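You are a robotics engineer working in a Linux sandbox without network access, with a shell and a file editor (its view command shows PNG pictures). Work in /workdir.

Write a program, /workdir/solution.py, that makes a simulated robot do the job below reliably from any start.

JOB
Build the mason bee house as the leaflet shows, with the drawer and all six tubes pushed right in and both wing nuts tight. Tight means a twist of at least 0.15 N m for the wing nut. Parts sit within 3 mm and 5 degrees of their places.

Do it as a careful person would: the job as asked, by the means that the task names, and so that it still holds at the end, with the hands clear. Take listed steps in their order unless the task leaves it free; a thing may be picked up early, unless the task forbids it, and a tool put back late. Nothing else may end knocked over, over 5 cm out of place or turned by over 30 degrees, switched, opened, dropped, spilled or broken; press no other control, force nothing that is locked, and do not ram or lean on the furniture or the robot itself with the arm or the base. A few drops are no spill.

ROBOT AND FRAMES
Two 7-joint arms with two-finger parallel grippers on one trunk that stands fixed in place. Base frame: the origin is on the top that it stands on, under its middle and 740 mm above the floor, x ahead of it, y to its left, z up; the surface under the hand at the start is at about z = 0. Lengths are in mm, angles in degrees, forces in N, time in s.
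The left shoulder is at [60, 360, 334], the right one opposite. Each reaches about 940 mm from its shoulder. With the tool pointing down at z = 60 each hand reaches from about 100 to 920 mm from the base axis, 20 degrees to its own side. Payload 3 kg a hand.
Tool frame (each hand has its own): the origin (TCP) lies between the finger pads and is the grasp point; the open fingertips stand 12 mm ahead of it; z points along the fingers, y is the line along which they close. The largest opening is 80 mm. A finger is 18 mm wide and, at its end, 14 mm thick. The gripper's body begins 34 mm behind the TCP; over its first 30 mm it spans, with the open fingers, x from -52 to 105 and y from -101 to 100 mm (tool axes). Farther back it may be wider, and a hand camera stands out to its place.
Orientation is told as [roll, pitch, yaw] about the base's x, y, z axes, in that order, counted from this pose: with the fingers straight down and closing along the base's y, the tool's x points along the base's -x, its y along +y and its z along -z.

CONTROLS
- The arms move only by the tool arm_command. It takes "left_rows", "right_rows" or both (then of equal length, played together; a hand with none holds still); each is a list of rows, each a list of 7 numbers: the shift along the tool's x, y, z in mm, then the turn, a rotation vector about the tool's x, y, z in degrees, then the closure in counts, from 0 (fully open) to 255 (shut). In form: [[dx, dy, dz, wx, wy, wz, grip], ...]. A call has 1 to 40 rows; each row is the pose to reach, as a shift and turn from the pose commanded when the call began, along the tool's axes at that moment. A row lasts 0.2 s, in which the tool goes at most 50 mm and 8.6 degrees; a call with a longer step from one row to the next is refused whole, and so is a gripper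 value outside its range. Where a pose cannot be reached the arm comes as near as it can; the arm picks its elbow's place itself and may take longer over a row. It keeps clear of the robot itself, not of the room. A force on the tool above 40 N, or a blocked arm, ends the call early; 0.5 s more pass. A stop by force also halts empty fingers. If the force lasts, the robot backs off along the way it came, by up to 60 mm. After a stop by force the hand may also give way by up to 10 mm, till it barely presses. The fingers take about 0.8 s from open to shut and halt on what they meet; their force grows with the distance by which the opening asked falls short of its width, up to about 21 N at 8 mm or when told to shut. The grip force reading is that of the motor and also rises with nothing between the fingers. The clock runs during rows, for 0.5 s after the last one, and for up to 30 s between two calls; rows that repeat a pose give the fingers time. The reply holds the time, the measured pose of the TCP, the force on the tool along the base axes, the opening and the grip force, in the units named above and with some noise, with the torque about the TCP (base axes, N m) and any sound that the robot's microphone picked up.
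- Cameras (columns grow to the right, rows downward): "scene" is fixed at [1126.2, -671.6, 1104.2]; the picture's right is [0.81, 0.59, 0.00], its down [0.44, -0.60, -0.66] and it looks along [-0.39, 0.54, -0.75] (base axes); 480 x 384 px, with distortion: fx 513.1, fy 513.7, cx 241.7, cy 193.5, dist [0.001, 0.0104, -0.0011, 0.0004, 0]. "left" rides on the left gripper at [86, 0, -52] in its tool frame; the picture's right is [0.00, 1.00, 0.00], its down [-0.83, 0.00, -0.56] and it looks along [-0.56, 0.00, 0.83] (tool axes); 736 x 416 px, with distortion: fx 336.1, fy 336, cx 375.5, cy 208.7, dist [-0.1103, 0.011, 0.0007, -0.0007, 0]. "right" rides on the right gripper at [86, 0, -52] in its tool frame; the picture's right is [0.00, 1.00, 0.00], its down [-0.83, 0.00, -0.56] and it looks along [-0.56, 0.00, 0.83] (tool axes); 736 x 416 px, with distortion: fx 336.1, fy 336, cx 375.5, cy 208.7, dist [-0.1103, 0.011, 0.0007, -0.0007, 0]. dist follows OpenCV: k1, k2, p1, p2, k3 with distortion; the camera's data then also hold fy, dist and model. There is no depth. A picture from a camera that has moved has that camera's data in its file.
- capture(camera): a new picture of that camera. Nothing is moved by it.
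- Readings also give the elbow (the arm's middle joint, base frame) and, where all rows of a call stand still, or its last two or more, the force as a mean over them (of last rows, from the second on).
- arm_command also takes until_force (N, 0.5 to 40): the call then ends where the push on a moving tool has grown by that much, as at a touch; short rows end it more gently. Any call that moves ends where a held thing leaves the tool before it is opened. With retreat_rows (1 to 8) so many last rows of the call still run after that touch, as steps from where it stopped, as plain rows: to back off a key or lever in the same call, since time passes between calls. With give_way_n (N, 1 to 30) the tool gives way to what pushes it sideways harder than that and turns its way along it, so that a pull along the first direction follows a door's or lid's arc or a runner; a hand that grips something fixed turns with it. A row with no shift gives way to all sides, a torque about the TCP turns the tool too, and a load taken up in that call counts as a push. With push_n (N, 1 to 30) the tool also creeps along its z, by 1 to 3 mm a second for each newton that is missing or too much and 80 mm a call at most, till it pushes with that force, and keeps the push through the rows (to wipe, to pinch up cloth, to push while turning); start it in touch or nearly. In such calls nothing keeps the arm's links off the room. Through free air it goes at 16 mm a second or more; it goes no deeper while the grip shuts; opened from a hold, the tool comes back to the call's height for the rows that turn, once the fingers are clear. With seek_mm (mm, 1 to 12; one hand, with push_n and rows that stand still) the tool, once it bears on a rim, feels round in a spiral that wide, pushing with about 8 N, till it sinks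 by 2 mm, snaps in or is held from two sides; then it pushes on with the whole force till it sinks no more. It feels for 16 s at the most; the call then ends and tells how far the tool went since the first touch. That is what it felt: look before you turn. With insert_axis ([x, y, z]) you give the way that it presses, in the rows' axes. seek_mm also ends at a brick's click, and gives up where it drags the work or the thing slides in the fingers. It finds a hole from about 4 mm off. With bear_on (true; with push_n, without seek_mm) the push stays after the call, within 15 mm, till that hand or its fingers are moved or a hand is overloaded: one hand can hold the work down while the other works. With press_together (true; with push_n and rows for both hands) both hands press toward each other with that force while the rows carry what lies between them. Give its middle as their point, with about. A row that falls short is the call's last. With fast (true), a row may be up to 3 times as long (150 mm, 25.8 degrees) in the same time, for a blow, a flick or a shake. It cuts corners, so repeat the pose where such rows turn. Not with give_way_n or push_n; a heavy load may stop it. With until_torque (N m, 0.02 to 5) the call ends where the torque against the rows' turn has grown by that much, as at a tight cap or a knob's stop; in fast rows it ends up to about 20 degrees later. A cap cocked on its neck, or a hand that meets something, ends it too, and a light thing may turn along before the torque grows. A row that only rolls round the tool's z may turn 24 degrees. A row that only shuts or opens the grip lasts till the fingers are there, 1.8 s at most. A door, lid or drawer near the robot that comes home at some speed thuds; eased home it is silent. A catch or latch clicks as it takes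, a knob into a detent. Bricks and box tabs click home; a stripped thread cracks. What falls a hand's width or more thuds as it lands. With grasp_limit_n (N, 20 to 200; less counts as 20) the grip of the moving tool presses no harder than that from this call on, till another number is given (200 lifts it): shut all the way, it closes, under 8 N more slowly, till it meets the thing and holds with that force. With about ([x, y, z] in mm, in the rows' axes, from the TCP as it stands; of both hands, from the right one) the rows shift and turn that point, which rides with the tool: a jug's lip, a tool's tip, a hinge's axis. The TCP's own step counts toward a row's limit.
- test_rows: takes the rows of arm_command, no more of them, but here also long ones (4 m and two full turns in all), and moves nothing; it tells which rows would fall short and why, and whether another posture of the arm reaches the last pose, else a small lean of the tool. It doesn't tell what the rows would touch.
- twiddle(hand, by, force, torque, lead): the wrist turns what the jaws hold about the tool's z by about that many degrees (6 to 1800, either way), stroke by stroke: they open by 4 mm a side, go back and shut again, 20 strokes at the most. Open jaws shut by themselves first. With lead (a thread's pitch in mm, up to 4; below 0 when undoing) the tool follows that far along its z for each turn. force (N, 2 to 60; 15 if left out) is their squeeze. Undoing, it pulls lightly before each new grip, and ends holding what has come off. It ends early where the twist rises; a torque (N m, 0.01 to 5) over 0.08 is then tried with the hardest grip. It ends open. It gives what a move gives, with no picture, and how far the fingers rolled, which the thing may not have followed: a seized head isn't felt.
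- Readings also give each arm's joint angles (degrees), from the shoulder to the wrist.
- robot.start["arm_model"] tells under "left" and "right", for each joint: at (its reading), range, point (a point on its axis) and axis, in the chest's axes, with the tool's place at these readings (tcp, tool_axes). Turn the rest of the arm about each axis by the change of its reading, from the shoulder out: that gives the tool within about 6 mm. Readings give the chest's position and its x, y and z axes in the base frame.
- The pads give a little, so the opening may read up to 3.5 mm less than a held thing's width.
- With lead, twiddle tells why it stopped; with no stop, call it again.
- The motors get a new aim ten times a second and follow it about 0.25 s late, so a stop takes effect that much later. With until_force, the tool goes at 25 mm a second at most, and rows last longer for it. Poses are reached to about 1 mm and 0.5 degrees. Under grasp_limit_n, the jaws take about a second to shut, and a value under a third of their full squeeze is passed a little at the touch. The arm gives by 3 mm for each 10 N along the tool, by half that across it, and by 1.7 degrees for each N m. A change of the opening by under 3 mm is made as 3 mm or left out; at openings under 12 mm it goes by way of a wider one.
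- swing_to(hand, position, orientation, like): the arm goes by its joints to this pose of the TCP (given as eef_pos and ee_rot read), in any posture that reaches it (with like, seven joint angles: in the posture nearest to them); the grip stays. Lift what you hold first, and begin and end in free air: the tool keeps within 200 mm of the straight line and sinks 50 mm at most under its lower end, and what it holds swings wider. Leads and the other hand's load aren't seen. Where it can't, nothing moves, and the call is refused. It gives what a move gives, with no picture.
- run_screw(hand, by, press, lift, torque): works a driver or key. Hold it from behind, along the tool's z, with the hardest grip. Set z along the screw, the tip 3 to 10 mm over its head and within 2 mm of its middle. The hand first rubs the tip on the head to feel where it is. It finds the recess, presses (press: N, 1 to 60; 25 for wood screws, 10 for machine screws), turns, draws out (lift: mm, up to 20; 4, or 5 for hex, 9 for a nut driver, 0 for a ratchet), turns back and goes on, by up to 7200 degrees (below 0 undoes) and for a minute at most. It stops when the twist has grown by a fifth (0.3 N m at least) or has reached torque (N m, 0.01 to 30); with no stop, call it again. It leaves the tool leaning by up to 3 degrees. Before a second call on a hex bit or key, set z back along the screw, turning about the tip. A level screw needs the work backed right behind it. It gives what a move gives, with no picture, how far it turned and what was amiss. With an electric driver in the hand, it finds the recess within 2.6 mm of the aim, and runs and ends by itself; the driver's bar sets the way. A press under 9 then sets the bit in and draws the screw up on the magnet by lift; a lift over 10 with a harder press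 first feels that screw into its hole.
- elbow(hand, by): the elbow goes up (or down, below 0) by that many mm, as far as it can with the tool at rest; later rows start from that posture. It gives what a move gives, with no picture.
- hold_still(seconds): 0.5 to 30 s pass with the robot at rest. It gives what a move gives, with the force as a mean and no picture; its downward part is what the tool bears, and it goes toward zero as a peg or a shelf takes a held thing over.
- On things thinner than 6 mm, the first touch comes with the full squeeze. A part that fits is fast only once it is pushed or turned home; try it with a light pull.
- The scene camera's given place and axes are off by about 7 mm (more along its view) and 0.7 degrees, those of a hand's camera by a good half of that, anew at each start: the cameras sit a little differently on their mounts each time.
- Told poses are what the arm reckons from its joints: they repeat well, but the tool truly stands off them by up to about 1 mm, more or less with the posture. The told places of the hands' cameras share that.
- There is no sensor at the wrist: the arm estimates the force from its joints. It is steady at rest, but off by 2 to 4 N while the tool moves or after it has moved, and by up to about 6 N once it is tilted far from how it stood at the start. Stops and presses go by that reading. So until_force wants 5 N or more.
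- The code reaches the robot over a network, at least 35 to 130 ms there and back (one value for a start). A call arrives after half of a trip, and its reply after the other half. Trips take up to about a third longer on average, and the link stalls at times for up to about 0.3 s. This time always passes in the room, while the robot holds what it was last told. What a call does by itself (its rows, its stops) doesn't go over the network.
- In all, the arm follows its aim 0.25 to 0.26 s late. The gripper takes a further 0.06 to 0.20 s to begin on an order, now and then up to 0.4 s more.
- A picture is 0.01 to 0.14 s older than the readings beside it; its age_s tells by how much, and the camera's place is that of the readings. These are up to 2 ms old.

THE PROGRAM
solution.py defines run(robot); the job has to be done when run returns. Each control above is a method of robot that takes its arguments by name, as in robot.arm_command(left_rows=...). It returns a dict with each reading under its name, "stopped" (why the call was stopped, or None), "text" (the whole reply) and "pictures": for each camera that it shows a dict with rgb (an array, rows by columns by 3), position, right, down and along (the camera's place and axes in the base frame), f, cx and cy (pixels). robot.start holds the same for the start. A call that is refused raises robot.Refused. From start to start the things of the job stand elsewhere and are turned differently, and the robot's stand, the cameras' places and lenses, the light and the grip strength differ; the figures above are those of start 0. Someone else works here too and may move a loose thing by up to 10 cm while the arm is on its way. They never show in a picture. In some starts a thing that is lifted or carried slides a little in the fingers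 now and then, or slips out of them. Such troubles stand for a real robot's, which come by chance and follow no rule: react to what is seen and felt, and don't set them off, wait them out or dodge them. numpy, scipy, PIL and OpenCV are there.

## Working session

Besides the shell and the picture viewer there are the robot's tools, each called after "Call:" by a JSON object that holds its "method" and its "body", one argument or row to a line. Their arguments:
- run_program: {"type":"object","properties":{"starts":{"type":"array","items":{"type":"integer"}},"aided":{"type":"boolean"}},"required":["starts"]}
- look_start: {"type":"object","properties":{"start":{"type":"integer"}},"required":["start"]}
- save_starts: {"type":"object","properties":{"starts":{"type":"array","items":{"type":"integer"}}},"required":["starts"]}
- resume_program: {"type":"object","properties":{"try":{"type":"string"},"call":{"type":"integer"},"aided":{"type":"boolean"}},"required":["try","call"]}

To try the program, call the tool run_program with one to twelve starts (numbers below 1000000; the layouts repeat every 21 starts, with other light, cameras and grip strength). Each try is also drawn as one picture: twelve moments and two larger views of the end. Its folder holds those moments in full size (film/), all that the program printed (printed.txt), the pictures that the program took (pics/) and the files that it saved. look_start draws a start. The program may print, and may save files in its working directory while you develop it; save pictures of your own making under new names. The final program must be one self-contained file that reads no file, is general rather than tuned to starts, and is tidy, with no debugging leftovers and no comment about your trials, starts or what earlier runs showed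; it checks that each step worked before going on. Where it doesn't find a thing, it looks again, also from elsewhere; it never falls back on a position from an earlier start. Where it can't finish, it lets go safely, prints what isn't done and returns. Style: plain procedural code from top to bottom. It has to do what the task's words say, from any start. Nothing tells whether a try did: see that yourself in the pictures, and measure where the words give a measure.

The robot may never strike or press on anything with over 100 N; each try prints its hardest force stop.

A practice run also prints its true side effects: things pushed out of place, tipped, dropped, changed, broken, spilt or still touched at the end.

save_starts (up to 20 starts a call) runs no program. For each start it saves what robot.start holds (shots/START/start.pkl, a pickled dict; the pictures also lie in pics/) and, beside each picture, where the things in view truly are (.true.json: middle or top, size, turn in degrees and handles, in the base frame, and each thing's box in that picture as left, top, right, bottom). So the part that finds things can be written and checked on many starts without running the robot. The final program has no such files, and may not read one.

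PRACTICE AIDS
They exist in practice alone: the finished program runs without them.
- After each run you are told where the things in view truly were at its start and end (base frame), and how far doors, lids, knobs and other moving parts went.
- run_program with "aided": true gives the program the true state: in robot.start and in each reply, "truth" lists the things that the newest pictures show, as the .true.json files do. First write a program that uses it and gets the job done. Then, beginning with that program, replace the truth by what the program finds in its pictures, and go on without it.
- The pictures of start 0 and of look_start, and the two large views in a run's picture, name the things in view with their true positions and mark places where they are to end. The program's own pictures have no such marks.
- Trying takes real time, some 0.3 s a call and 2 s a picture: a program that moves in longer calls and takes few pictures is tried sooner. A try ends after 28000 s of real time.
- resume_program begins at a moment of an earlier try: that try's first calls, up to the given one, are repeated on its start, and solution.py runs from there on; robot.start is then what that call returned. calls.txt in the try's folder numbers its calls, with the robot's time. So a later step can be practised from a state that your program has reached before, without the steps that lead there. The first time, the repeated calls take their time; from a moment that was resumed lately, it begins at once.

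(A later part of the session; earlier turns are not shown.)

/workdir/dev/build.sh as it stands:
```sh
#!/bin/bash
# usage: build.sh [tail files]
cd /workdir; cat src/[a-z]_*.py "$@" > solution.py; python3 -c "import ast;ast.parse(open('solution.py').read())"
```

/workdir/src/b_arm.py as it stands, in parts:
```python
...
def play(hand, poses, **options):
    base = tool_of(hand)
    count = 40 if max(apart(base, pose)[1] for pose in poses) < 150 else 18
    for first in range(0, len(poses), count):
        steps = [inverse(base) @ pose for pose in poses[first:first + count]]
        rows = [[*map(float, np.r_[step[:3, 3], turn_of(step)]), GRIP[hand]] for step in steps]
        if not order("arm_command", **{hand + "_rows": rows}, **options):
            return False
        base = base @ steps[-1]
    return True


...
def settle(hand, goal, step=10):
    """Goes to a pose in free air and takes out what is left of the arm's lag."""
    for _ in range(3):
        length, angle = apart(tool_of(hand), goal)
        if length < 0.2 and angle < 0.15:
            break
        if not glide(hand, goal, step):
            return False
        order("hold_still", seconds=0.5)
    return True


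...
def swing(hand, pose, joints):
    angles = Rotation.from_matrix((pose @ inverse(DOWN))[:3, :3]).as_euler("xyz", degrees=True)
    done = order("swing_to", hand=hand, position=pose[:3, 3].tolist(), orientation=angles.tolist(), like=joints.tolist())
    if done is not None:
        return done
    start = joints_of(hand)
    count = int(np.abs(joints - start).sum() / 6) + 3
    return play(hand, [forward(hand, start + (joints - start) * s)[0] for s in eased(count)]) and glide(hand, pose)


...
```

```bash
cd /workdir && rm -f dev/resume.txt && ls runs | tail -3 && cut -c1-170 runs/050_start193/full.txt | grep -v "roll " | head -70
```

```text
049_start208
049_start209
050_start193
resumed roof /workdir/runs/049_start193/states.pkl
  v0-1 nut 1 r25 NONE [ 439. -130.    8.]
  v5-6 nut 1 r14 NONE [471. -62.   0.]
  v7-8 nut 1 r14 NONE [ 586. -272.    8.]
  v9-10 nut 1 r14 NONE [586. -92.   8.]
  v11 roof (-0.2,-0.4,0.2|-0.0 -0.1 0.1) 0.77
  v12 roof (0.2,-0.2,0.3|0.2 0.7 0.0) 0.86
  v11-12 nut 1 r35 (463.8,6.3,152.7|90.0 0.0 -164.6) 0.36 0.51
find_again(nut 1) -> True c671
plan_place nut 1 (463.8,6.3,152.7|90.0 0.0 -164.6) -> None 0s
plan_place nut 1 (463.8,6.3,152.7|90.0 0.0 -164.6) -> (417.4,-111.1,14.0|90.0 0.0 -164.2) left lift 108 7s
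  v13-13 nut 1 r7 (463.7,7.0,153.2|90.0 0.0 -164.9) 0.24 0.39
  v13 nut 1 (-0.1,0.5,0.6|0.0 -0.3 -0.0) 0.39
  v14-14 nut 1 r7 (419.8,-110.0,14.9|90.0 0.0 -149.4) 0.13 0.35
  v14 nut 1 (-2.6,0.9,0.4|0.0 14.8 0.0) 0.35
move(nut 1,left) -> True c693
plan_place nut 1 (419.8,-110.0,14.9|90.0 0.0 -149.4) -> (434.4,-111.0,14.9|90.0 0.0 -89.0) right lift 10 2s
  v15-15 nut 1 r7 (419.5,-110.5,14.9|90.0 0.0 -148.6) 0.12 0.39
  v15 nut 1 (0.6,0.0,-0.3|0.0 0.8 0.0) 0.39
  STOP c708 right [411.4, -106.8, 20.0] F[1.2, 0.9, 0.6]  the force on the tool changed by 
  v16-16 nut 1 r7 (431.9,-111.9,14.9|90.0 0.0 -80.4) 0.17 0.41
  v16 nut 1 (0.9,0.0,2.5|0.0 8.5 0.0) 0.41
move(nut 1,right) -> True c717
  v17-17 nut 1 r7 (431.3,-110.7,14.9|90.0 0.0 -77.6) 0.39 0.62
  v17 nut 1 (-1.3,0.0,0.4|0.0 2.8 0.0) 0.62
  STOP c731 right [418.4, -113.5, 20.4] F[0.0, 2.3, 0.6]  the force on the tool changed by 
  v18 roof (-0.4,0.0,0.1|-0.1 -0.4 0.1) 0.78
stand_up(nut 1) -> False c748
  v19 roof (0.1,-0.2,-0.1|-0.1 -0.1 -0.2) 0.72
  v20 roof (0.0,0.5,0.2|0.0 0.3 0.0) 0.77
  v19-20 nut 1 r25 (474.8,-30.7,147.1|0.0 0.0 3.1) 0.64 0.91
find_again(nut 1) -> True c755
  v21-21 nut 1 r7 (474.4,-30.6,146.5|0.0 0.0 3.6) 0.57 0.89
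  v21 nut 1 (-0.4,0.2,-0.5|0.0 0.0 0.4) 0.89
  v22 held nut 1 (-0.1,0.2,0.1|-0.0 0.0 -0.5) 0.81
  v22 roof (0.2,-0.6,-0.5|-0.0 0.4 0.0) 0.79
  STOP c775 left [608.7, 111.8, 161.4] F[3.2, -0.7, 3.0]  the force on the tool changed by 
steady left True c776
  v23 held nut 1 (-0.1,-0.1,-0.1|-0.0 0.0 -0.2) 0.83
  v23 roof (0.3,0.5,-0.3|-0.1 0.0 0.0) 0.72
  STOP c791 right [470.3, 36.8, 169.9] F[0.5, 3.7, 0.5]  the force on the tool changed by 
  STOP c792 right [468.4, 37.6, 167.0] F[-0.1, 0.8, 2.3]  it sank and bears again, or is he
set_on(right) -> True c794
  v24 roof (-1.1,0.7,-0.1|-0.1 -0.2 -0.4) 0.69
  v25 roof (0.5,-0.5,0.2|0.2 -0.1 0.3) 0.72
  v24-25 nut 1 r3 (468.3,37.5,152.4|0.0 0.0 179.8) 0.52 0.77
seen_on(right,nut 1) -> True c800
  STOP c878 right [468.3, 37.2, 162.3] F[0.4, 2.0, 0.4]  the torque grew by the amount ask
  v26 roof (-0.7,1.0,0.1|-0.1 -0.2 -0.6) 0.70
  v27 roof (0.5,-1.0,1.0|0.1 -0.5 0.2) 0.75
  v26-27 nut 1 r3 (467.5,38.0,146.9|0.0 0.0 144.1) 0.43 0.79
seen_on(right,nut 1) -> True c889
turn_down(right,nut 1) -> True c889
  v28 roof (0.2,1.0,-0.8|0.3 0.7 0.1) 0.88
MARK nut 1 call=898 t=1378.1
  v29-30 nut 2 r25 (497.3,-125.5,8.0|0.0 0.0 91.1) 0.59 0.83
find_again(nut 2) -> True c909
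  v31-31 nut 2 r7 (497.4,-125.2,8.0|0.0 0.0 91.1) 0.54 0.82
  v31 nut 2 (0.3,-0.1,0.0|0.0 0.0 -0.0) 0.82
  v32 held nut 2 (0.1,-0.1,-0.1|0.0 -0.0 -0.6) 0.65
  v32 roof (-1.0,-0.6,-0.1|-0.2 -0.5 -0.1) 0.73
  STOP c934 left [466.5, 117.6, 159.7] F[0.5, -1.1, 5.2]  the force on the tool changed by 
steady left True c935
  v33 held nut 2 (0.1,0.0,-0.0|0.0 -0.0 0.3) 0.81
  v33 roof (0.5,0.1,-0.2|-0.1 -0.2 0.1) 0.73
  STOP c950 right [604.7, 36.8, 169.9] F[-2.0, 0.9, 0.6]  the force on the tool changed by 
  STOP c951 right [605.5, 40.0, 166.7] F[0.7, 0.7, -0.4]  it sank and bears again, or is he
set_on(right) -> True c953
  v34 roof (2.6,2.3,0.3|0.0 0.3 1.3) 0.77
  v35 roof (-0.9,-0.4,-0.1|0.1 -0.1 -0.0) 0.73
```

View /workdir/runs/050_start193/film.png

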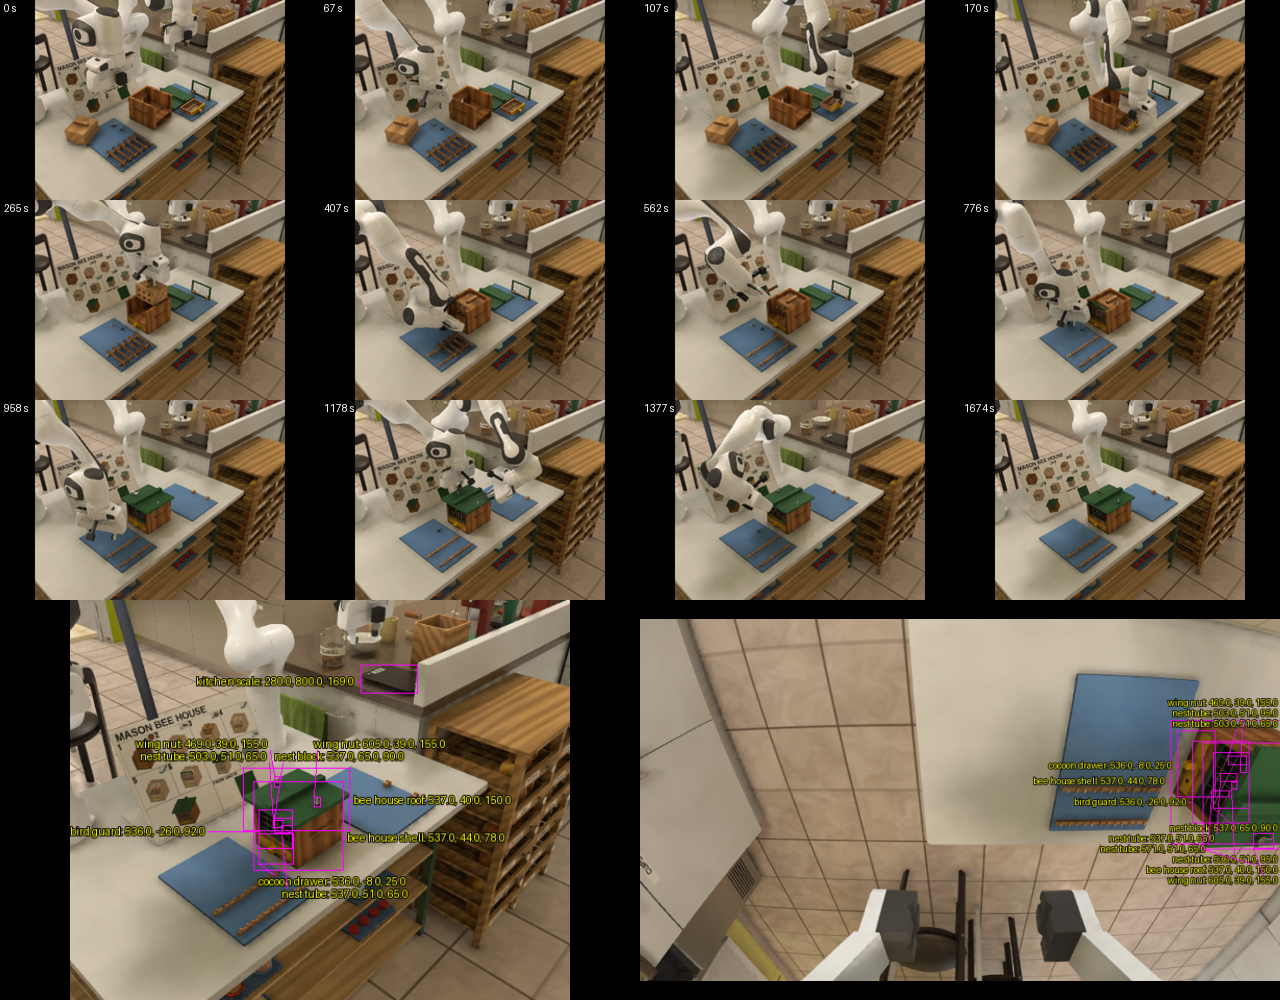

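```bash
cd /workdir && cp -r src /tmp/src_051 && dev/build.sh && python -m pyflakes solution.py 2>&1 | head; python - <<'E'
import ast,re
s=open('/workdir/solution.py').read()
t=ast.parse(s)
names=[n.name for n in t.body if isinstance(n,ast.FunctionDef)]+[x.id for n in t.body if isinstance(n,ast.Assign) for tg in n.targets for x in ast.walk(tg) if isinstance(x,ast.Name)]
print('unused:',[n for n in names if len(re.findall(r'\b'+n+r'\b',s))<2])
print(len(s.splitlines()),'lines; prints:',re.findall(r'print\(.*',s),'; open:',re.findall(r'\bopen\(.*',s))
E
grep -n -i -E "trial|earlier run|start [0-9]|debug|todo" solution.py
```

```text
python3.13: No module named pyflakes
unused: []
2439 lines; prints: ['print("Not done: " + ", ".join(missing) if missing else "The bee house is built.")'] ; open: []
```

Call:
{"method": "run_program", "body": {
  "starts": [210,211,212,213,214,215,216,217,218,219,220,221]
}}

```text
start 210: the program ran to its end; ended at 1637 s after 1079 calls; force stops 0; side effects: none; picture: runs/051_start210/film.png
truly, at the start (base frame, mm): bee house shell middle [527.0, 12.0, 78.0], turned -100.0 degrees; cocoon drawer middle [654.0, 249.0, 21.0], turned 93.0 degrees; nest block middle [381.0, -287.0, 49.0], turned 114.0 degrees; nest tube middle [633.0, -305.0, 22.0], turned 90.0 degrees; nest tube middle [633.0, -273.0, 22.0], turned 90.0 degrees; nest tube middle [633.0, -241.0, 22.0], turned 90.0 degrees; nest tube middle [633.0, -209.0, 22.0], turned 90.0 degrees; nest tube middle [633.0, -177.0, 22.0], turned 90.0 degrees; nest tube middle [633.0, -145.0, 22.0], turned 90.0 degrees; bird guard middle [595.0, 362.0, 52.0], turned 178.0 degrees; bee house roof middle [479.0, 241.0, 22.0], turned 88.0 degrees; wing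 nut middle [532.0, -121.0, 15.0], turned 128.0 degrees; wing nut middle [368.0, -159.0, 7.0], turned 114.0 degrees; bee roof board middle [541.0, 264.0, 13.0], turned 88.0 degrees; nest tube board middle [545.0, -225.0, 11.0], turned 90.0 degrees; bee house leaflet middle [201.0, 73.0, 133.0], turned 94.0 degrees
truly, at the end (base frame, mm): bee house shell middle [538.0, 13.0, 78.0], turned 1.0 degrees; cocoon drawer middle [539.0, -40.0, 25.0], turned 1.0 degrees; nest block middle [538.0, 34.0, 90.0], turned 1.0 degrees; nest tube middle [504.0, 19.0, 65.0], turned 1.0 degrees; nest tube middle [537.0, 20.0, 65.0], turned 1.0 degrees; nest tube middle [572.0, 20.0, 65.0], turned 1.0 degrees; bird guard middle [540.0, -58.0, 92.0], turned 1.0 degrees; bee house roof middle [539.0, 9.0, 150.0], turned 1.0 degrees; wing nut middle [606.0, 8.0, 155.0], turned -48.0 degrees; wing nut middle [470.0, 7.0, 155.0], turned 144.0 degrees; kitchen scale middle [280.0, 750.0, 169.0], turned -90.0 degrees
The bee house is built.

start 211: the program ran to its end; ended at 2118 s after 1344 calls; force stops 0; side effects: none; picture: runs/051_start211/film.png
truly, at the start (base frame, mm): bee house shell middle [542.0, 73.0, 78.0], turned -100.0 degrees; cocoon drawer middle [612.0, 286.0, 21.0], turned -62.0 degrees; nest block middle [400.0, -210.0, 50.0], turned 161.0 degrees; nest tube middle [633.0, -255.0, 22.0], turned 90.0 degrees; nest tube middle [633.0, -223.0, 22.0], turned 90.0 degrees; nest tube middle [633.0, -191.0, 22.0], turned 90.0 degrees; nest tube middle [633.0, -159.0, 22.0], turned 90.0 degrees; nest tube middle [633.0, -127.0, 22.0], turned 90.0 degrees; nest tube middle [633.0, -95.0, 22.0], turned 90.0 degrees; bird guard middle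 [590.0, 402.0, 52.0], turned 179.0 degrees; bee house roof middle [411.0, 357.0, 22.0], turned -3.0 degrees; wing nut middle [508.0, -59.0, 7.0], turned 80.0 degrees; wing nut middle [362.0, -93.0, 7.0], turned 139.0 degrees; nest tube board middle [545.0, -175.0, 11.0], turned 90.0 degrees; bee roof board middle [538.0, 303.0, 13.0], turned 89.0 degrees
truly, at the end (base frame, mm): bee house shell middle [576.0, 76.0, 78.0], turned -10.0 degrees; cocoon drawer middle [566.0, 23.0, 25.0], turned -10.0 degrees; nest block middle [580.0, 96.0, 90.0], turned -10.0 degrees; nest tube middle [544.0, 87.0, 65.0], turned -10.0 degrees; nest tube middle [578.0, 81.0, 65.0], turned -10.0 degrees; nest tube middle [611.0, 76.0, 65.0], turned -10.0 degrees; nest tube middle [543.0, 88.0, 95.0], turned -10.0 degrees; nest tube middle [578.0, 82.0, 95.0], turned -10.0 degrees; nest tube middle [612.0, 76.0, 95.0], turned -10.0 degrees; bird guard middle [564.0, 5.0, 92.0], turned 170.0 degrees; bee house roof middle [576.0, 69.0, 150.0], turned 170.0 degrees; wing nut middle [508.0, 82.0, 155.0], turned -86.0 degrees; wing nut middle [642.0, 58.0, 155.0], turned -92.0 degrees; kitchen scale middle [280.0, 800.0, 169.0], turned -90.0 degrees
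truly, parts that move: kitchen scale tare button slides from 0 (shut) to 2 (open) mm: -0 at the start, -0 to -0 on the way, -0 at the end
The bee house is built.

start 212: the program ran to its end; ended at 1619 s after 1049 calls; force stops 1, the hardest at 49 N; side effects: none; picture: runs/051_start212/film.png
truly, at the start (base frame, mm): bee house shell middle [483.0, -67.0, 78.0], turned 94.0 degrees; cocoon drawer middle [675.0, 80.0, 21.0], turned 13.0 degrees; nest block middle [407.0, -352.0, 50.0], turned -37.0 degrees; nest tube middle [633.0, -405.0, 22.0], turned 90.0 degrees; nest tube middle [633.0, -373.0, 22.0], turned 90.0 degrees; nest tube middle [633.0, -341.0, 22.0], turned 90.0 degrees; nest tube middle [633.0, -309.0, 22.0], turned 90.0 degrees; nest tube middle [633.0, -277.0, 22.0], turned 90.0 degrees; nest tube middle [633.0, -245.0, 22.0], turned 90.0 degrees; bird guard middle [595.0, 260.0, 52.0], turned 180.0 degrees; bee house roof middle [484.0, 135.0, 22.0], turned 90.0 degrees; wing nut middle [487.0, -240.0, 15.0], turned 93.0 degrees; wing nut middle [386.0, -234.0, 7.0], turned 117.0 degrees; nest tube board middle [545.0, -325.0, 11.0], turned 90.0 degrees; bee roof board middle [545.0, 160.0, 13.0], turned 90.0 degrees; bee house leaflet middle [189.0, 9.0, 133.0], turned 92.0 degrees
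truly, at the end (base frame, mm): bee house shell middle [489.0, -105.0, 78.0], turned 16.0 degrees; cocoon drawer middle [502.0, -156.0, 25.0], turned 15.0 degrees; nest block middle [484.0, -85.0, 90.0], turned 16.0 degrees; nest tube middle [454.0, -108.0, 65.0], turned 16.0 degrees; nest tube middle [487.0, -99.0, 65.0], turned 16.0 degrees; nest tube middle [521.0, -90.0, 65.0], turned 16.0 degrees; bird guard middle [507.0, -174.0, 92.0], turned -164.0 degrees; bee house roof middle [491.0, -109.0, 150.0], turned 16.0 degrees; wing nut middle [425.0, -129.0, 155.0], turned 158.0 degrees; wing nut middle [556.0, -92.0, 155.0], turned 75.0 degrees; kitchen scale middle [280.0, 650.0, 169.0], turned -90.0 degrees
truly, parts that move: kitchen scale tare button slides from 0 (shut) to 2 (open) mm: -0 at the start, -0 to -0 on the way, -0 at the end
The bee house is built.

start 213: the program ran to its end; ended at 1684 s after 1128 calls; force stops 0; side effects: none; picture: runs/051_start213/film.png
truly, at the start (base frame, mm): bee house shell middle [476.0, 63.0, 78.0], turned 79.0 degrees; cocoon drawer middle [669.0, 228.0, 21.0], turned 138.0 degrees; nest block middle [399.0, -259.0, 50.0], turned -144.0 degrees; nest tube middle [633.0, -255.0, 22.0], turned 90.0 degrees; nest tube middle [633.0, -223.0, 22.0], turned 90.0 degrees; nest tube middle [633.0, -191.0, 22.0], turned 90.0 degrees; nest tube middle [633.0, -159.0, 22.0], turned 90.0 degrees; nest tube middle [633.0, -127.0, 22.0], turned 90.0 degrees; nest tube middle [633.0, -95.0, 22.0], turned 90.0 degrees; bird guard middle [592.0, 411.0, 52.0], turned 178.0 degrees; bee house roof middle [475.0, 291.0, 22.0], turned 88.0 degrees; wing nut middle [519.0, -94.0, 15.0], turned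 140.0 degrees; wing nut middle [356.0, -114.0, 7.0], turned -173.0 degrees; nest tube board middle [545.0, -175.0, 11.0], turned 90.0 degrees; bee roof board middle [537.0, 313.0, 13.0], turned 88.0 degrees
truly, at the end (base frame, mm): bee house shell middle [483.0, 45.0, 78.0], turned 13.0 degrees; cocoon drawer middle [495.0, -7.0, 25.0], turned 13.0 degrees; nest block middle [479.0, 64.0, 90.0], turned 13.0 degrees; nest tube middle [449.0, 43.0, 65.0], turned 13.0 degrees; nest tube middle [482.0, 50.0, 65.0], turned 13.0 degrees; nest tube middle [515.0, 58.0, 65.0], turned 13.0 degrees; bird guard middle [499.0, -24.0, 92.0], turned 13.0 degrees; bee house roof middle [485.0, 40.0, 150.0], turned 13.0 degrees; wing nut middle [418.0, 24.0, 155.0], turned -22.0 degrees; wing nut middle [551.0, 55.0, 155.0], turned -92.0 degrees; kitchen scale middle [280.0, 800.0, 169.0], turned -90.0 degrees
The bee house is built.

start 214: the program ran to its end; ended at 1480 s after 960 calls; force stops 0; side effects: none; picture: runs/051_start214/film.png
truly, at the start (base frame, mm): bee house shell middle [522.0, 69.0, 78.0], turned 96.0 degrees; cocoon drawer middle [649.0, 275.0, 21.0], turned 90.0 degrees; nest block middle [397.0, -260.0, 50.0], turned -66.0 degrees; nest tube middle [633.0, -255.0, 22.0], turned 90.0 degrees; nest tube middle [633.0, -223.0, 22.0], turned 90.0 degrees; nest tube middle [633.0, -191.0, 22.0], turned 90.0 degrees; nest tube middle [633.0, -159.0, 22.0], turned 90.0 degrees; nest tube middle [633.0, -127.0, 22.0], turned 90.0 degrees; nest tube middle [633.0, -95.0, 22.0], turned 90.0 degrees; bird guard middle [595.0, 410.0, 52.0], turned 180.0 degrees; bee house roof middle [484.0, 285.0, 22.0], turned 90.0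 degrees; wing nut middle [500.0, -105.0, 16.0], turned 90.0 degrees; wing nut middle [443.0, -112.0, 15.0], turned -124.0 degrees; nest tube board middle [545.0, -175.0, 11.0], turned 90.0 degrees; bee roof board middle [545.0, 310.0, 13.0], turned 90.0 degrees
truly, at the end (base frame, mm): bee house shell middle [535.0, 49.0, 78.0], turned -4.0 degrees; cocoon drawer middle [531.0, -4.0, 25.0], turned -4.0 degrees; nest block middle [536.0, 69.0, 90.0], turned -4.0 degrees; nest tube middle [501.0, 58.0, 65.0], turned -4.0 degrees; nest tube middle [535.0, 55.0, 65.0], turned -4.0 degrees; nest tube middle [569.0, 53.0, 65.0], turned -4.0 degrees; nest tube middle [502.0, 58.0, 95.0], turned -4.0 degrees; nest tube middle [535.0, 56.0, 95.0], turned -4.0 degrees; nest tube middle [569.0, 53.0, 95.0], turned -4.0 degrees; bird guard middle [529.0, -21.0, 92.0], turned 176.0 degrees; bee house roof middle [535.0, 44.0, 150.0], turned -4.0 degrees; wing nut middle [602.0, 39.0, 155.0], turned 133.0 degrees; wing nut middle [466.0, 48.0, 155.0], turned 132.0 degrees; kitchen scale middle [280.0, 800.0, 169.0], turned -90.0 degrees
The bee house is built.

start 215: the program ran to its end; ended at 1686 s after 1116 calls; force stops 0; side effects: none; picture: runs/051_start215/film.png
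truly, at the start (base frame, mm): bee house shell middle [468.0, 43.0, 78.0], turned -105.0 degrees; cocoon drawer middle [629.0, 288.0, 21.0], turned -62.0 degrees; nest block middle [373.0, -244.0, 49.0], turned -112.0 degrees; nest tube middle [633.0, -255.0, 22.0], turned 90.0 degrees; nest tube middle [633.0, -223.0, 22.0], turned 90.0 degrees; nest tube middle [633.0, -191.0, 22.0], turned 90.0 degrees; nest tube middle [633.0, -159.0, 22.0], turned 90.0 degrees; nest tube middle [633.0, -127.0, 22.0], turned 90.0 degrees; nest tube middle [633.0, -95.0, 22.0], turned 90.0 degrees; bird guard middle [559.0, 409.0, 52.0], turned 180.0 degrees; bee house roof middle [448.0, 284.0, 22.0], turned 90.0 degrees; wing nut middle [500.0, -105.0, 16.0], turned 90.0 degrees; wing nut middle [429.0, -83.0, 15.0], turned -18.0 degrees; nest tube board middle [545.0, -175.0, 11.0], turned 90.0 degrees; bee roof board middle [509.0, 309.0, 13.0], turned 90.0 degrees
truly, at the end (base frame, mm): bee house shell middle [528.0, 40.0, 78.0], turned -1.0 degrees; cocoon drawer middle [527.0, -13.0, 25.0], turned -1.0 degrees; nest block middle [529.0, 60.0, 90.0], turned -1.0 degrees; nest tube middle [494.0, 47.0, 65.0], turned -1.0 degrees; nest tube middle [528.0, 46.0, 65.0], turned -1.0 degrees; nest tube middle [563.0, 46.0, 65.0], turned -1.0 degrees; nest tube middle [494.0, 47.0, 95.0], turned -1.0 degrees; nest tube middle [528.0, 46.0, 95.0], turned -1.0 degrees; bird guard middle [526.0, -31.0, 92.0], turned 179.0 degrees; bee house roof middle [529.0, 35.0, 150.0], turned -1.0 degrees; wing nut middle [460.0, 36.0, 155.0], turned -14.0 degrees; wing nut middle [596.0, 33.0, 155.0], turned 139.0 degrees; kitchen scale middle [280.0, 800.0, 169.0], turned -90.0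 degrees
truly, parts that move: kitchen scale tare button slides from 0 (shut) to 2 (open) mm: -0 at the start, -0 to -0 on the way, -0 at the end
The bee house is built.

start 216: the program ran to its end; ended at 904 s after 543 calls; force stops 0; side effects: none; picture: runs/051_start216/film.png
truly, at the start (base frame, mm): bee house shell middle [499.0, -98.0, 78.0], turned 98.0 degrees; cocoon drawer middle [638.0, 121.0, 21.0], turned 83.0 degrees; nest block middle [410.0, -411.0, 50.0], turned 3.0 degrees; nest tube middle [633.0, -405.0, 22.0], turned 90.0 degrees; nest tube middle [633.0, -373.0, 22.0], turned 90.0 degrees; nest tube middle [633.0, -341.0, 22.0], turned 90.0 degrees; nest tube middle [633.0, -309.0, 22.0], turned 90.0 degrees; nest tube middle [633.0, -277.0, 22.0], turned 90.0 degrees; nest tube middle [633.0, -245.0, 22.0], turned 90.0 degrees; bird guard middle [602.0, 262.0, 52.0], turned 173.0 degrees; bee house roof middle [476.0, 152.0, 22.0], turned 83.0 degrees; wing nut middle [509.0, -224.0, 15.0], turned -27.0 degrees; wing nut middle [384.0, -248.0, 7.0], turned 137.0 degrees; nest tube board middle [545.0, -325.0, 11.0], turned 90.0 degrees; bee roof board middle [540.0, 169.0, 13.0], turned 83.0 degrees; bee house leaflet middle [200.0, 9.0, 133.0], turned 102.0 degrees
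truly, at the end (base frame, mm): bee house shell middle [496.0, -108.0, 78.0], turned 15.0 degrees; cocoon drawer middle [509.0, -158.0, 25.0], turned 15.0 degrees; nest block middle [491.0, -88.0, 90.0], turned 15.0 degrees; nest tube middle [631.0, -421.0, 22.0], turned 90.0 degrees; nest tube middle [631.0, -389.0, 22.0], turned 90.0 degrees; nest tube middle [631.0, -357.0, 22.0], turned 90.0 degrees; nest tube middle [631.0, -325.0, 22.0], turned 90.0 degrees; nest tube middle [630.0, -293.0, 22.0], turned 90.0 degrees; nest tube middle [630.0, -261.0, 22.0], turned 90.0 degrees; bird guard middle [602.0, 262.0, 52.0], turned 173.0 degrees; bee house roof middle [476.0, 152.0, 22.0], turned 83.0 degrees; wing nut middle [501.0, -227.0, 11.0], turned -32.0 degrees; wing nut middle [382.0, -250.0, 7.0], turned 130.0 degrees; kitchen scale middle [280.0, 650.0, 169.0], turned -90.0 degrees
truly, parts that move: kitchen scale tare button slides from 0 (shut) to 2 (open) mm: -0 at the start, -0 to -0 on the way, -0 at the end
Not done: tube 1, tube 2, tube 3, tube 4, tube 5, tube 6, guard, roof, nut 1, nut 2

start 217: the program ran to its end; ended at 1714 s after 1119 calls; force stops 0; side effects: none; picture: runs/051_start217/film.png
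truly, at the start (base frame, mm): bee house shell middle [469.0, -31.0, 78.0], turned 84.0 degrees; cocoon drawer middle [677.0, 115.0, 21.0], turned -175.0 degrees; nest block middle [396.0, -355.0, 50.0], turned 81.0 degrees; nest tube middle [633.0, -355.0, 22.0], turned 90.0 degrees; nest tube middle [633.0, -323.0, 22.0], turned 90.0 degrees; nest tube middle [633.0, -291.0, 22.0], turned 90.0 degrees; nest tube middle [633.0, -259.0, 22.0], turned 90.0 degrees; nest tube middle [633.0, -227.0, 22.0], turned 90.0 degrees; nest tube middle [633.0, -195.0, 22.0], turned 90.0 degrees; bird guard middle [613.0, 306.0, 52.0], turned 176.0 degrees; bee house roof middle [495.0, 188.0, 22.0], turned 86.0 degrees; wing nut middle [515.0, -148.0, 7.0], turned 122.0 degrees; wing nut middle [345.0, -202.0, 7.0], turned -170.0 degrees; nest tube board middle [545.0, -275.0, 11.0], turned 90.0 degrees; bee roof board middle [557.0, 209.0, 13.0], turned 86.0 degrees
truly, at the end (base frame, mm): bee house shell middle [468.0, -54.0, 78.0], turned 15.0 degrees; cocoon drawer middle [480.0, -106.0, 25.0], turned 14.0 degrees; nest block middle [462.0, -35.0, 90.0], turned 15.0 degrees; nest tube middle [432.0, -57.0, 65.0], turned 14.0 degrees; nest tube middle [465.0, -49.0, 65.0], turned 15.0 degrees; nest tube middle [498.0, -40.0, 65.0], turned 15.0 degrees; bird guard middle [485.0, -124.0, 92.0], turned 15.0 degrees; bee house roof middle [469.0, -61.0, 150.0], turned 14.0 degrees; wing nut middle [535.0, -42.0, 155.0], turned 78.0 degrees; wing nut middle [403.0, -77.0, 155.0], turned -32.0 degrees; kitchen scale middle [280.0, 700.0, 169.0], turned -90.0 degrees
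truly, parts that move: kitchen scale tare button slides from 0 (shut) to 2 (open) mm: -0 at the start, -0 to -0 on the way, -0 at the end
The bee house is built.

start 218: the program ran to its end; ended at 1597 s after 1057 calls; force stops 0; side effects: none; picture: runs/051_start218/film.png
truly, at the start (base frame, mm): bee house shell middle [504.0, -30.0, 78.0], turned -73.0 degrees; cocoon drawer middle [670.0, 199.0, 21.0], turned -97.0 degrees; nest block middle [371.0, -350.0, 48.0], turned -77.0 degrees; nest tube middle [633.0, -355.0, 22.0], turned 90.0 degrees; nest tube middle [633.0, -323.0, 22.0], turned 90.0 degrees; nest tube middle [633.0, -291.0, 22.0], turned 90.0 degrees; nest tube middle [633.0, -259.0, 22.0], turned 90.0 degrees; nest tube middle [633.0, -227.0, 22.0], turned 90.0 degrees; nest tube middle [633.0, -195.0, 22.0], turned 90.0 degrees; bird guard middle [578.0, 313.0, 52.0], turned 177.0 degrees; bee house roof middle [460.0, 195.0, 22.0], turned 87.0 degrees; wing nut middle [478.0, -180.0, 15.0], turned -44.0 degrees; wing nut middle [350.0, -179.0, 7.0], turned -39.0 degrees; bee roof board middle [522.0, 217.0, 13.0], turned 87.0 degrees; nest tube board middle [545.0, -275.0, 11.0], turned 90.0 degrees
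truly, at the end (base frame, mm): bee house shell middle [469.0, 2.0, 78.0], turned 72.0 degrees; cocoon drawer middle [520.0, -14.0, 25.0], turned 72.0 degrees; nest block middle [450.0, 9.0, 90.0], turned 72.0 degrees; nest tube middle [454.0, -28.0, 65.0], turned 72.0 degrees; nest tube middle [464.0, 5.0, 65.0], turned 72.0 degrees; nest tube middle [475.0, 38.0, 65.0], turned 72.0 degrees; bird guard middle [537.0, -21.0, 92.0], turned 72.0 degrees; bee house roof middle [475.0, 1.0, 150.0], turned 72.0 degrees; wing nut middle [496.0, 65.0, 155.0], turned 93.0 degrees; wing nut middle [453.0, -64.0, 155.0], turned -62.0 degrees; kitchen scale middle [280.0, 700.0, 169.0], turned -90.0 degrees
truly, parts that move: kitchen scale tare button slides from 0 (shut) to 2 (open) mm: -0 at the start, -0 to -0 on the way, -0 at the end
The bee house is built.

start 219: the program ran to its end; ended at 1786 s after 1196 calls; force stops 0; side effects: none; picture: runs/051_start219/film.png
truly, at the start (base frame, mm): bee house shell middle [479.0, -21.0, 78.0], turned 77.0 degrees; cocoon drawer middle [664.0, 190.0, 21.0], turned -94.0 degrees; nest block middle [417.0, -355.0, 50.0], turned -91.0 degrees; nest tube middle [633.0, -355.0, 22.0], turned 90.0 degrees; nest tube middle [633.0, -323.0, 22.0], turned 90.0 degrees; nest tube middle [633.0, -291.0, 22.0], turned 90.0 degrees; nest tube middle [633.0, -259.0, 22.0], turned 90.0 degrees; nest tube middle [633.0, -227.0, 22.0], turned 90.0 degrees; nest tube middle [633.0, -195.0, 22.0], turned 90.0 degrees; bird guard middle [595.0, 310.0, 52.0], turned 180.0 degrees; bee house roof middle [484.0, 185.0, 22.0], turned 90.0 degrees; wing nut middle [475.0, -144.0, 7.0], turned -19.0 degrees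; wing nut middle [418.0, -174.0, 15.0], turned -91.0 degrees; bee roof board middle [545.0, 210.0, 13.0], turned 90.0 degrees; nest tube board middle [545.0, -275.0, 11.0], turned 90.0 degrees
truly, at the end (base frame, mm): bee house shell middle [487.0, -54.0, 78.0], turned 12.0 degrees; cocoon drawer middle [497.0, -106.0, 25.0], turned 12.0 degrees; nest tube middle [452.0, -55.0, 65.0], turned 12.0 degrees; nest tube middle [485.0, -48.0, 65.0], turned 12.0 degrees; nest tube middle [518.0, -41.0, 65.0], turned 12.0 degrees; bird guard middle [502.0, -124.0, 92.0], turned -168.0 degrees; bee house roof middle [489.0, -58.0, 150.0], turned 13.0 degrees; wing nut middle [554.0, -45.0, 155.0], turned 74.0 degrees; wing nut middle [421.0, -74.0, 155.0], turned -29.0 degrees; kitchen scale middle [280.0, 700.0, 169.0], turned -90.0 degrees
truly, parts that move: kitchen scale tare button slides from 0 (shut) to 2 (open) mm: -0 at the start, -0 to -0 on the way, -0 at the end
The bee house is built.

start 220: the program ran to its end; ended at 1479 s after 978 calls; force stops 1, the hardest at 50 N; side effects: none; picture: runs/051_start220/film.png
truly, at the start (base frame, mm): bee house shell middle [478.0, -36.0, 78.0], turned 93.0 degrees; cocoon drawer middle [665.0, 136.0, 21.0], turned -109.0 degrees; nest block middle [399.0, -319.0, 50.0], turned -56.0 degrees; nest tube middle [633.0, -355.0, 22.0], turned 90.0 degrees; nest tube middle [633.0, -323.0, 22.0], turned 90.0 degrees; nest tube middle [633.0, -291.0, 22.0], turned 90.0 degrees; nest tube middle [633.0, -259.0, 22.0], turned 90.0 degrees; nest tube middle [633.0, -227.0, 22.0], turned 90.0 degrees; nest tube middle [633.0, -195.0, 22.0], turned 90.0 degrees; bird guard middle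 [595.0, 310.0, 52.0], turned 180.0 degrees; bee house roof middle [484.0, 185.0, 22.0], turned 90.0 degrees; wing nut middle [550.0, -142.0, 7.0], turned 7.0 degrees; wing nut middle [406.0, -196.0, 15.0], turned -39.0 degrees; bee roof board middle [545.0, 210.0, 13.0], turned 90.0 degrees; nest tube board middle [545.0, -275.0, 11.0], turned 90.0 degrees; bee house leaflet middle [199.0, 55.0, 133.0], turned 92.0 degrees
truly, at the end (base frame, mm): bee house shell middle [539.0, 22.0, 81.0], turned 42.0 degrees; cocoon drawer middle [614.0, 18.0, 76.0], turned 42.0 degrees; nest block middle [517.0, 29.0, 81.0], turned 42.0 degrees; nest tube middle [542.0, 33.0, 44.0], turned 42.0 degrees; nest tube middle [544.0, 35.0, 78.0], turned 42.0 degrees; nest tube middle [520.0, 13.0, 46.0], turned 42.0 degrees; nest tube middle [523.0, 14.0, 80.0], turned 42.0 degrees; bird guard middle [578.0, -41.0, 81.0], turned -138.0 degrees; bee house roof middle [473.0, -43.0, 91.0], turned 40.0 degrees; wing nut middle [520.0, -227.0, 16.0], turned 127.0 degrees; wing nut middle [413.0, -228.0, 16.0], turned -51.0 degrees; kitchen scale middle [280.0, 700.0, 169.0], turned -90.0 degrees
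Not done: nut 1, nut 2

start 221: the program ran to its end; ended at 1469 s after 1001 calls; force stops 0; side effects: none; picture: runs/051_start221/film.png
truly, at the start (base frame, mm): bee house shell middle [526.0, 54.0, 78.0], turned -24.0 degrees; cocoon drawer middle [667.0, 278.0, 21.0], turned -169.0 degrees; nest block middle [380.0, -235.0, 49.0], turned 92.0 degrees; nest tube middle [633.0, -255.0, 22.0], turned 90.0 degrees; nest tube middle [633.0, -223.0, 22.0], turned 90.0 degrees; nest tube middle [633.0, -191.0, 22.0], turned 90.0 degrees; nest tube middle [633.0, -159.0, 22.0], turned 90.0 degrees; nest tube middle [633.0, -127.0, 22.0], turned 90.0 degrees; nest tube middle [633.0, -95.0, 22.0], turned 90.0 degrees; bird guard middle [590.0, 405.0, 52.0], turned 178.0 degrees; bee house roof middle [474.0, 284.0, 22.0], turned 88.0 degrees; wing nut middle [500.0, -105.0, 16.0], turned 90.0 degrees; wing nut middle [430.0, -105.0, 16.0], turned 90.0 degrees; nest tube board middle [545.0, -175.0, 11.0], turned 90.0 degrees; bee roof board middle [536.0, 307.0, 13.0], turned 88.0 degrees
truly, at the end (base frame, mm): bee house shell middle [532.0, 46.0, 78.0], turned -1.0 degrees; cocoon drawer middle [530.0, -7.0, 25.0], turned -1.0 degrees; nest block middle [532.0, 66.0, 90.0], turned -1.0 degrees; nest tube middle [497.0, 52.0, 65.0], turned -1.0 degrees; nest tube middle [532.0, 52.0, 65.0], turned -1.0 degrees; nest tube middle [567.0, 51.0, 65.0], turned -1.0 degrees; nest tube middle [497.0, 53.0, 95.0], turned -1.0 degrees; bird guard middle [530.0, -26.0, 92.0], turned -1.0 degrees; bee house roof middle [530.0, 40.0, 150.0], turned -1.0 degrees; wing nut middle [463.0, 41.0, 155.0], turned 147.0 degrees; wing nut middle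 [599.0, 39.0, 155.0], turned 84.0 degrees; kitchen scale middle [280.0, 800.0, 169.0], turned -90.0 degrees
The bee house is built.
```

```bash
cd /workdir && ls runs/051_start216 runs/051_start216/pics | head -30; ls runs/051_start216/pics | wc -l; ls runs/051_start220/pics | wc -l; awk '{print $1,$2,$4}' runs/051_start216/calls.txt | sed -n '150,545p' | tr '\n' ';' | sed 's/arm_command/a/g; s/hold_still/h/g; s/swing_to/S/g; s/capture/CAP/g' | cut -c1-5000
```

```text
runs/051_start216:
calls.txt
film
film.png
pics
printed.txt
solution.py

runs/051_start216/pics:
000_left.json
000_left.png
000_right.json
000_right.png
000_scene.json
000_scene.png
006_left.json
006_left.png
010_left.json
010_left.png
015_left.json
015_left.png
021_right.json
021_right.png
025_right.json
025_right.png
030_right.json
030_right.png
038_right.json
038_right.png
044_right.json
244
282
150 249.7 CAP;151 252.4 a;152 253.5 h;153 253.6 CAP;154 255.9 S;155 257.6 a;156 262.1 a;157 263.2 h;158 263.3 CAP;159 265.9 a;160 267.0 h;161 267.1 CAP;162 269.6 a;163 272.4 S;164 273.6 h;165 273.6 CAP;166 277.4 S;167 278.5 h;168 278.6 CAP;169 280.9 a;170 284.7 S;171 285.8 h;172 285.9 CAP;173 289.7 S;174 290.8 h;175 290.9 CAP;176 293.3 a;177 294.6 a;178 295.6 h;179 295.8 CAP;180 298.4 a;181 299.5 h;182 299.6 CAP;183 302.1 a;184 304.3 S;185 305.4 h;186 305.5 CAP;187 310.0 a;188 311.1 h;189 311.2 CAP;190 315.5 a;191 317.9 a;192 318.9 h;193 319.0 CAP;194 320.0 a;195 324.3 a;196 326.7 a;197 327.8 h;198 327.9 CAP;199 330.6 a;200 331.6 h;201 331.7 CAP;202 334.3 a;203 335.8 a;204 336.9 h;205 336.9 CAP;206 339.6 a;207 340.7 h;208 340.8 CAP;209 343.4 a;210 347.8 a;211 350.4 S;212 351.5 h;213 351.6 CAP;214 355.7 S;215 356.8 h;216 356.9 CAP;217 359.5 a;218 360.6 h;219 360.7 CAP;220 361.7 a;221 362.5 a;222 363.3 a;223 366.0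 a;224 367.1 h;225 367.1 CAP;226 368.7 a;227 372.2 S;228 373.4 a;229 374.5 h;230 374.6 CAP;231 377.1 a;232 379.8 S;233 382.9 S;234 384.0 h;235 384.1 CAP;236 388.0 S;237 389.1 h;238 389.2 CAP;239 391.8 a;240 396.6 S;241 397.6 h;242 397.7 CAP;243 402.0 S;244 403.1 h;245 403.2 CAP;246 409.0 S;247 410.1 h;248 410.1 CAP;249 411.2 a;250 417.4 S;251 418.6 a;252 419.7 h;253 419.8 CAP;254 421.4 a;255 423.6 S;256 424.8 a;257 425.9 h;258 425.9 CAP;259 428.6 a;260 430.0 a;261 432.1 S;262 435.4 S;263 436.5 h;264 436.6 CAP;265 440.5 S;266 441.6 h;267 441.7 CAP;268 444.4 a;269 447.5 S;270 449.4 S;271 450.5 h;272 450.6 CAP;273 454.6 S;274 455.7 h;275 455.8 CAP;276 458.4 a;277 459.5 h;278 459.6 CAP;279 460.6 a;280 463.3 a;281 464.4 h;282 464.5 CAP;283 467.3 a;284 468.4 h;285 468.5 CAP;286 471.1 a;287 473.8 a;288 474.9 h;289 475.0 CAP;290 476.5 a;291 478.6 S;292 479.8 a;293 480.9 h;294 481.0 CAP;295 483.8 a;296 487.3 a;297 490.1 S;298 491.2 h;299 491.2 CAP;300 493.6 S;301 494.6 h;302 494.7 CAP;303 499.6 S;304 500.7 h;305 500.8 CAP;306 504.2 a;307 505.3 h;308 505.4 CAP;309 508.5 a;310 509.6 h;311 509.6 CAP;312 512.3 a;313 513.4 h;314 513.5 CAP;315 515.9 S;316 516.7 a;317 519.5 a;318 520.6 h;319 520.7 CAP;320 523.0 S;321 524.1 h;322 524.1 CAP;323 528.4 a;324 530.8 a;325 532.0 h;326 532.1 CAP;327 535.0 S;328 536.0 h;329 536.1 CAP;330 538.0 S;331 539.1 h;332 539.2 CAP;333 541.9 a;334 543.0 h;335 543.0 CAP;336 545.4 S;337 547.1 a;338 551.6 a;339 552.7 h;340 552.8 CAP;341 555.5 a;342 556.5 h;343 556.6 CAP;344 559.0 a;345 561.9 S;346 563.0 h;347 563.1 CAP;348 567.0 S;349 568.1 h;350 568.2 CAP;351 570.5 a;352 575.0 a;353 580.2 S;354 581.3 h;355 581.4 CAP;356 582.2 a;357 583.0 a;358 583.8 a;359 585.4 a;360 586.5 a;361 587.6 h;362 587.6 CAP;363 588.5 a;364 589.3 a;365 590.0 a;366 591.6 a;367 597.0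 S;368 601.4 a;369 602.5 h;370 602.6 CAP;371 605.3 a;372 606.4 h;373 606.4 CAP;374 608.9 a;375 612.8 a;376 613.9 h;377 614.0 CAP;378 618.5 a;379 619.6 h;380 619.8 CAP;381 622.1 a;382 625.9 S;383 631.2 S;384 632.3 h;385 632.4 CAP;386 633.2 a;387 634.0 a;388 634.8 a;389 636.3 a;390 641.6 S;391 646.1 a;392 647.2 h;393 647.3 CAP;394 650.0 a;395 651.1 h;396 651.2 CAP;397 653.5 a;398 657.6 a;399 660.2 S;400 661.3 h;401 661.4 CAP;402 665.3 S;403 666.4 h;404 666.5 CAP;405 669.1 a;406 673.6 a;407 676.0 S;408 677.1 h;409 677.2 CAP;410 681.1 S;411 682.2 h;412 682.3 CAP;413 685.5 a;414 689.5 S;415 694.0 a;416 695.0 h;417 695.1 CAP;418 696.6 a;419 697.7 h;420 698.5 a;421 699.6 h;422 700.4 a;423 701.4 h;424 703.6 a;425 704.8 a;426 706.4 a;427 707.5 h;428 707.6 CAP;429 709.6 a;430 711.2 S;431 713.0 a;432 714.1 h;433 714.2 CAP;434 715.9 a;435 717.0 a;436 718.1 h;437 718.9 a;438 720.0 h;439 720.8 a;440 721.9 h;441 723.0 h;442 723.1 CAP;443 723.9 a;444 725.0 h;445 725.8 a;446 726.9 h;447 727.7 a;448 728.8 h;449 731.2 a;450 732.3 h;451 732.4 CAP;452 735.0 a;453 736.2 a;454 737.6 a;455 738.7 h;456 738.8 CAP;457 740.5 a;458 742.0 a;459 744.9 S;460 749.0 S;461 753.8 a;462 754.9 h;463 754.9 CAP;464 757.1 a;465 762.1 a;466 764.1 a;467 767.4 S;468 768.4 h;469 768.5 CAP;470 770.0 a;471 771.1 h;472 771.9 a;473 773.0 h;474 773.8 a;475 774.9 h;476 777.1 a;477 778.3 a;478 779.5 a;479 783.7 a;480 785.1 a;481 786.1 a;482 787.7 a;483 788.8 h;484 788.9 CAP;485 791.3 a;486 794.0 S;487 795.0 h;488 795.1 CAP;489 797.1 a;490 798.2 h;491 799.1 a;492 800.2 h;493 801.0 a;494 802.1 h;495 804.3 a;496 805.5 a;497 807.0 a;498 808.1 h;499 808.2 CAP;500 810.5 a;501 813.2 S;502 815.0 a;503 816.1 h;504 816.2 CAP;505 817.7 a;506 818.9 a;507 820.0 h;508 820.8 a;509 821.9 h;510 822.7 a;511 823.8 h;512 824.9 h;513 824.9 CAP;514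 825.9 a;515 826.9 h;516 827.7 a;517 828.8 h;518 829.6 a;519 830.7 h;520 833.1 a;521 834.2 h;522 834.3 CAP;523 838.4 a;524 839.4 a;525 840.8 a;526 844.2 a;527 845.3 h;528 845.4 CAP;529 846.8 a;530 850.8 a;531 851.9 h;532 852.0 CAP;533 853.6 a;534 857.3 a;535 858.4 h;536 858.4 CAP;537 862.9 a;538 864.0 h;539 864.1 CAP;540 869.7 S;541 870.8 h;542 870.9 CAP;543 903.5 S;
```

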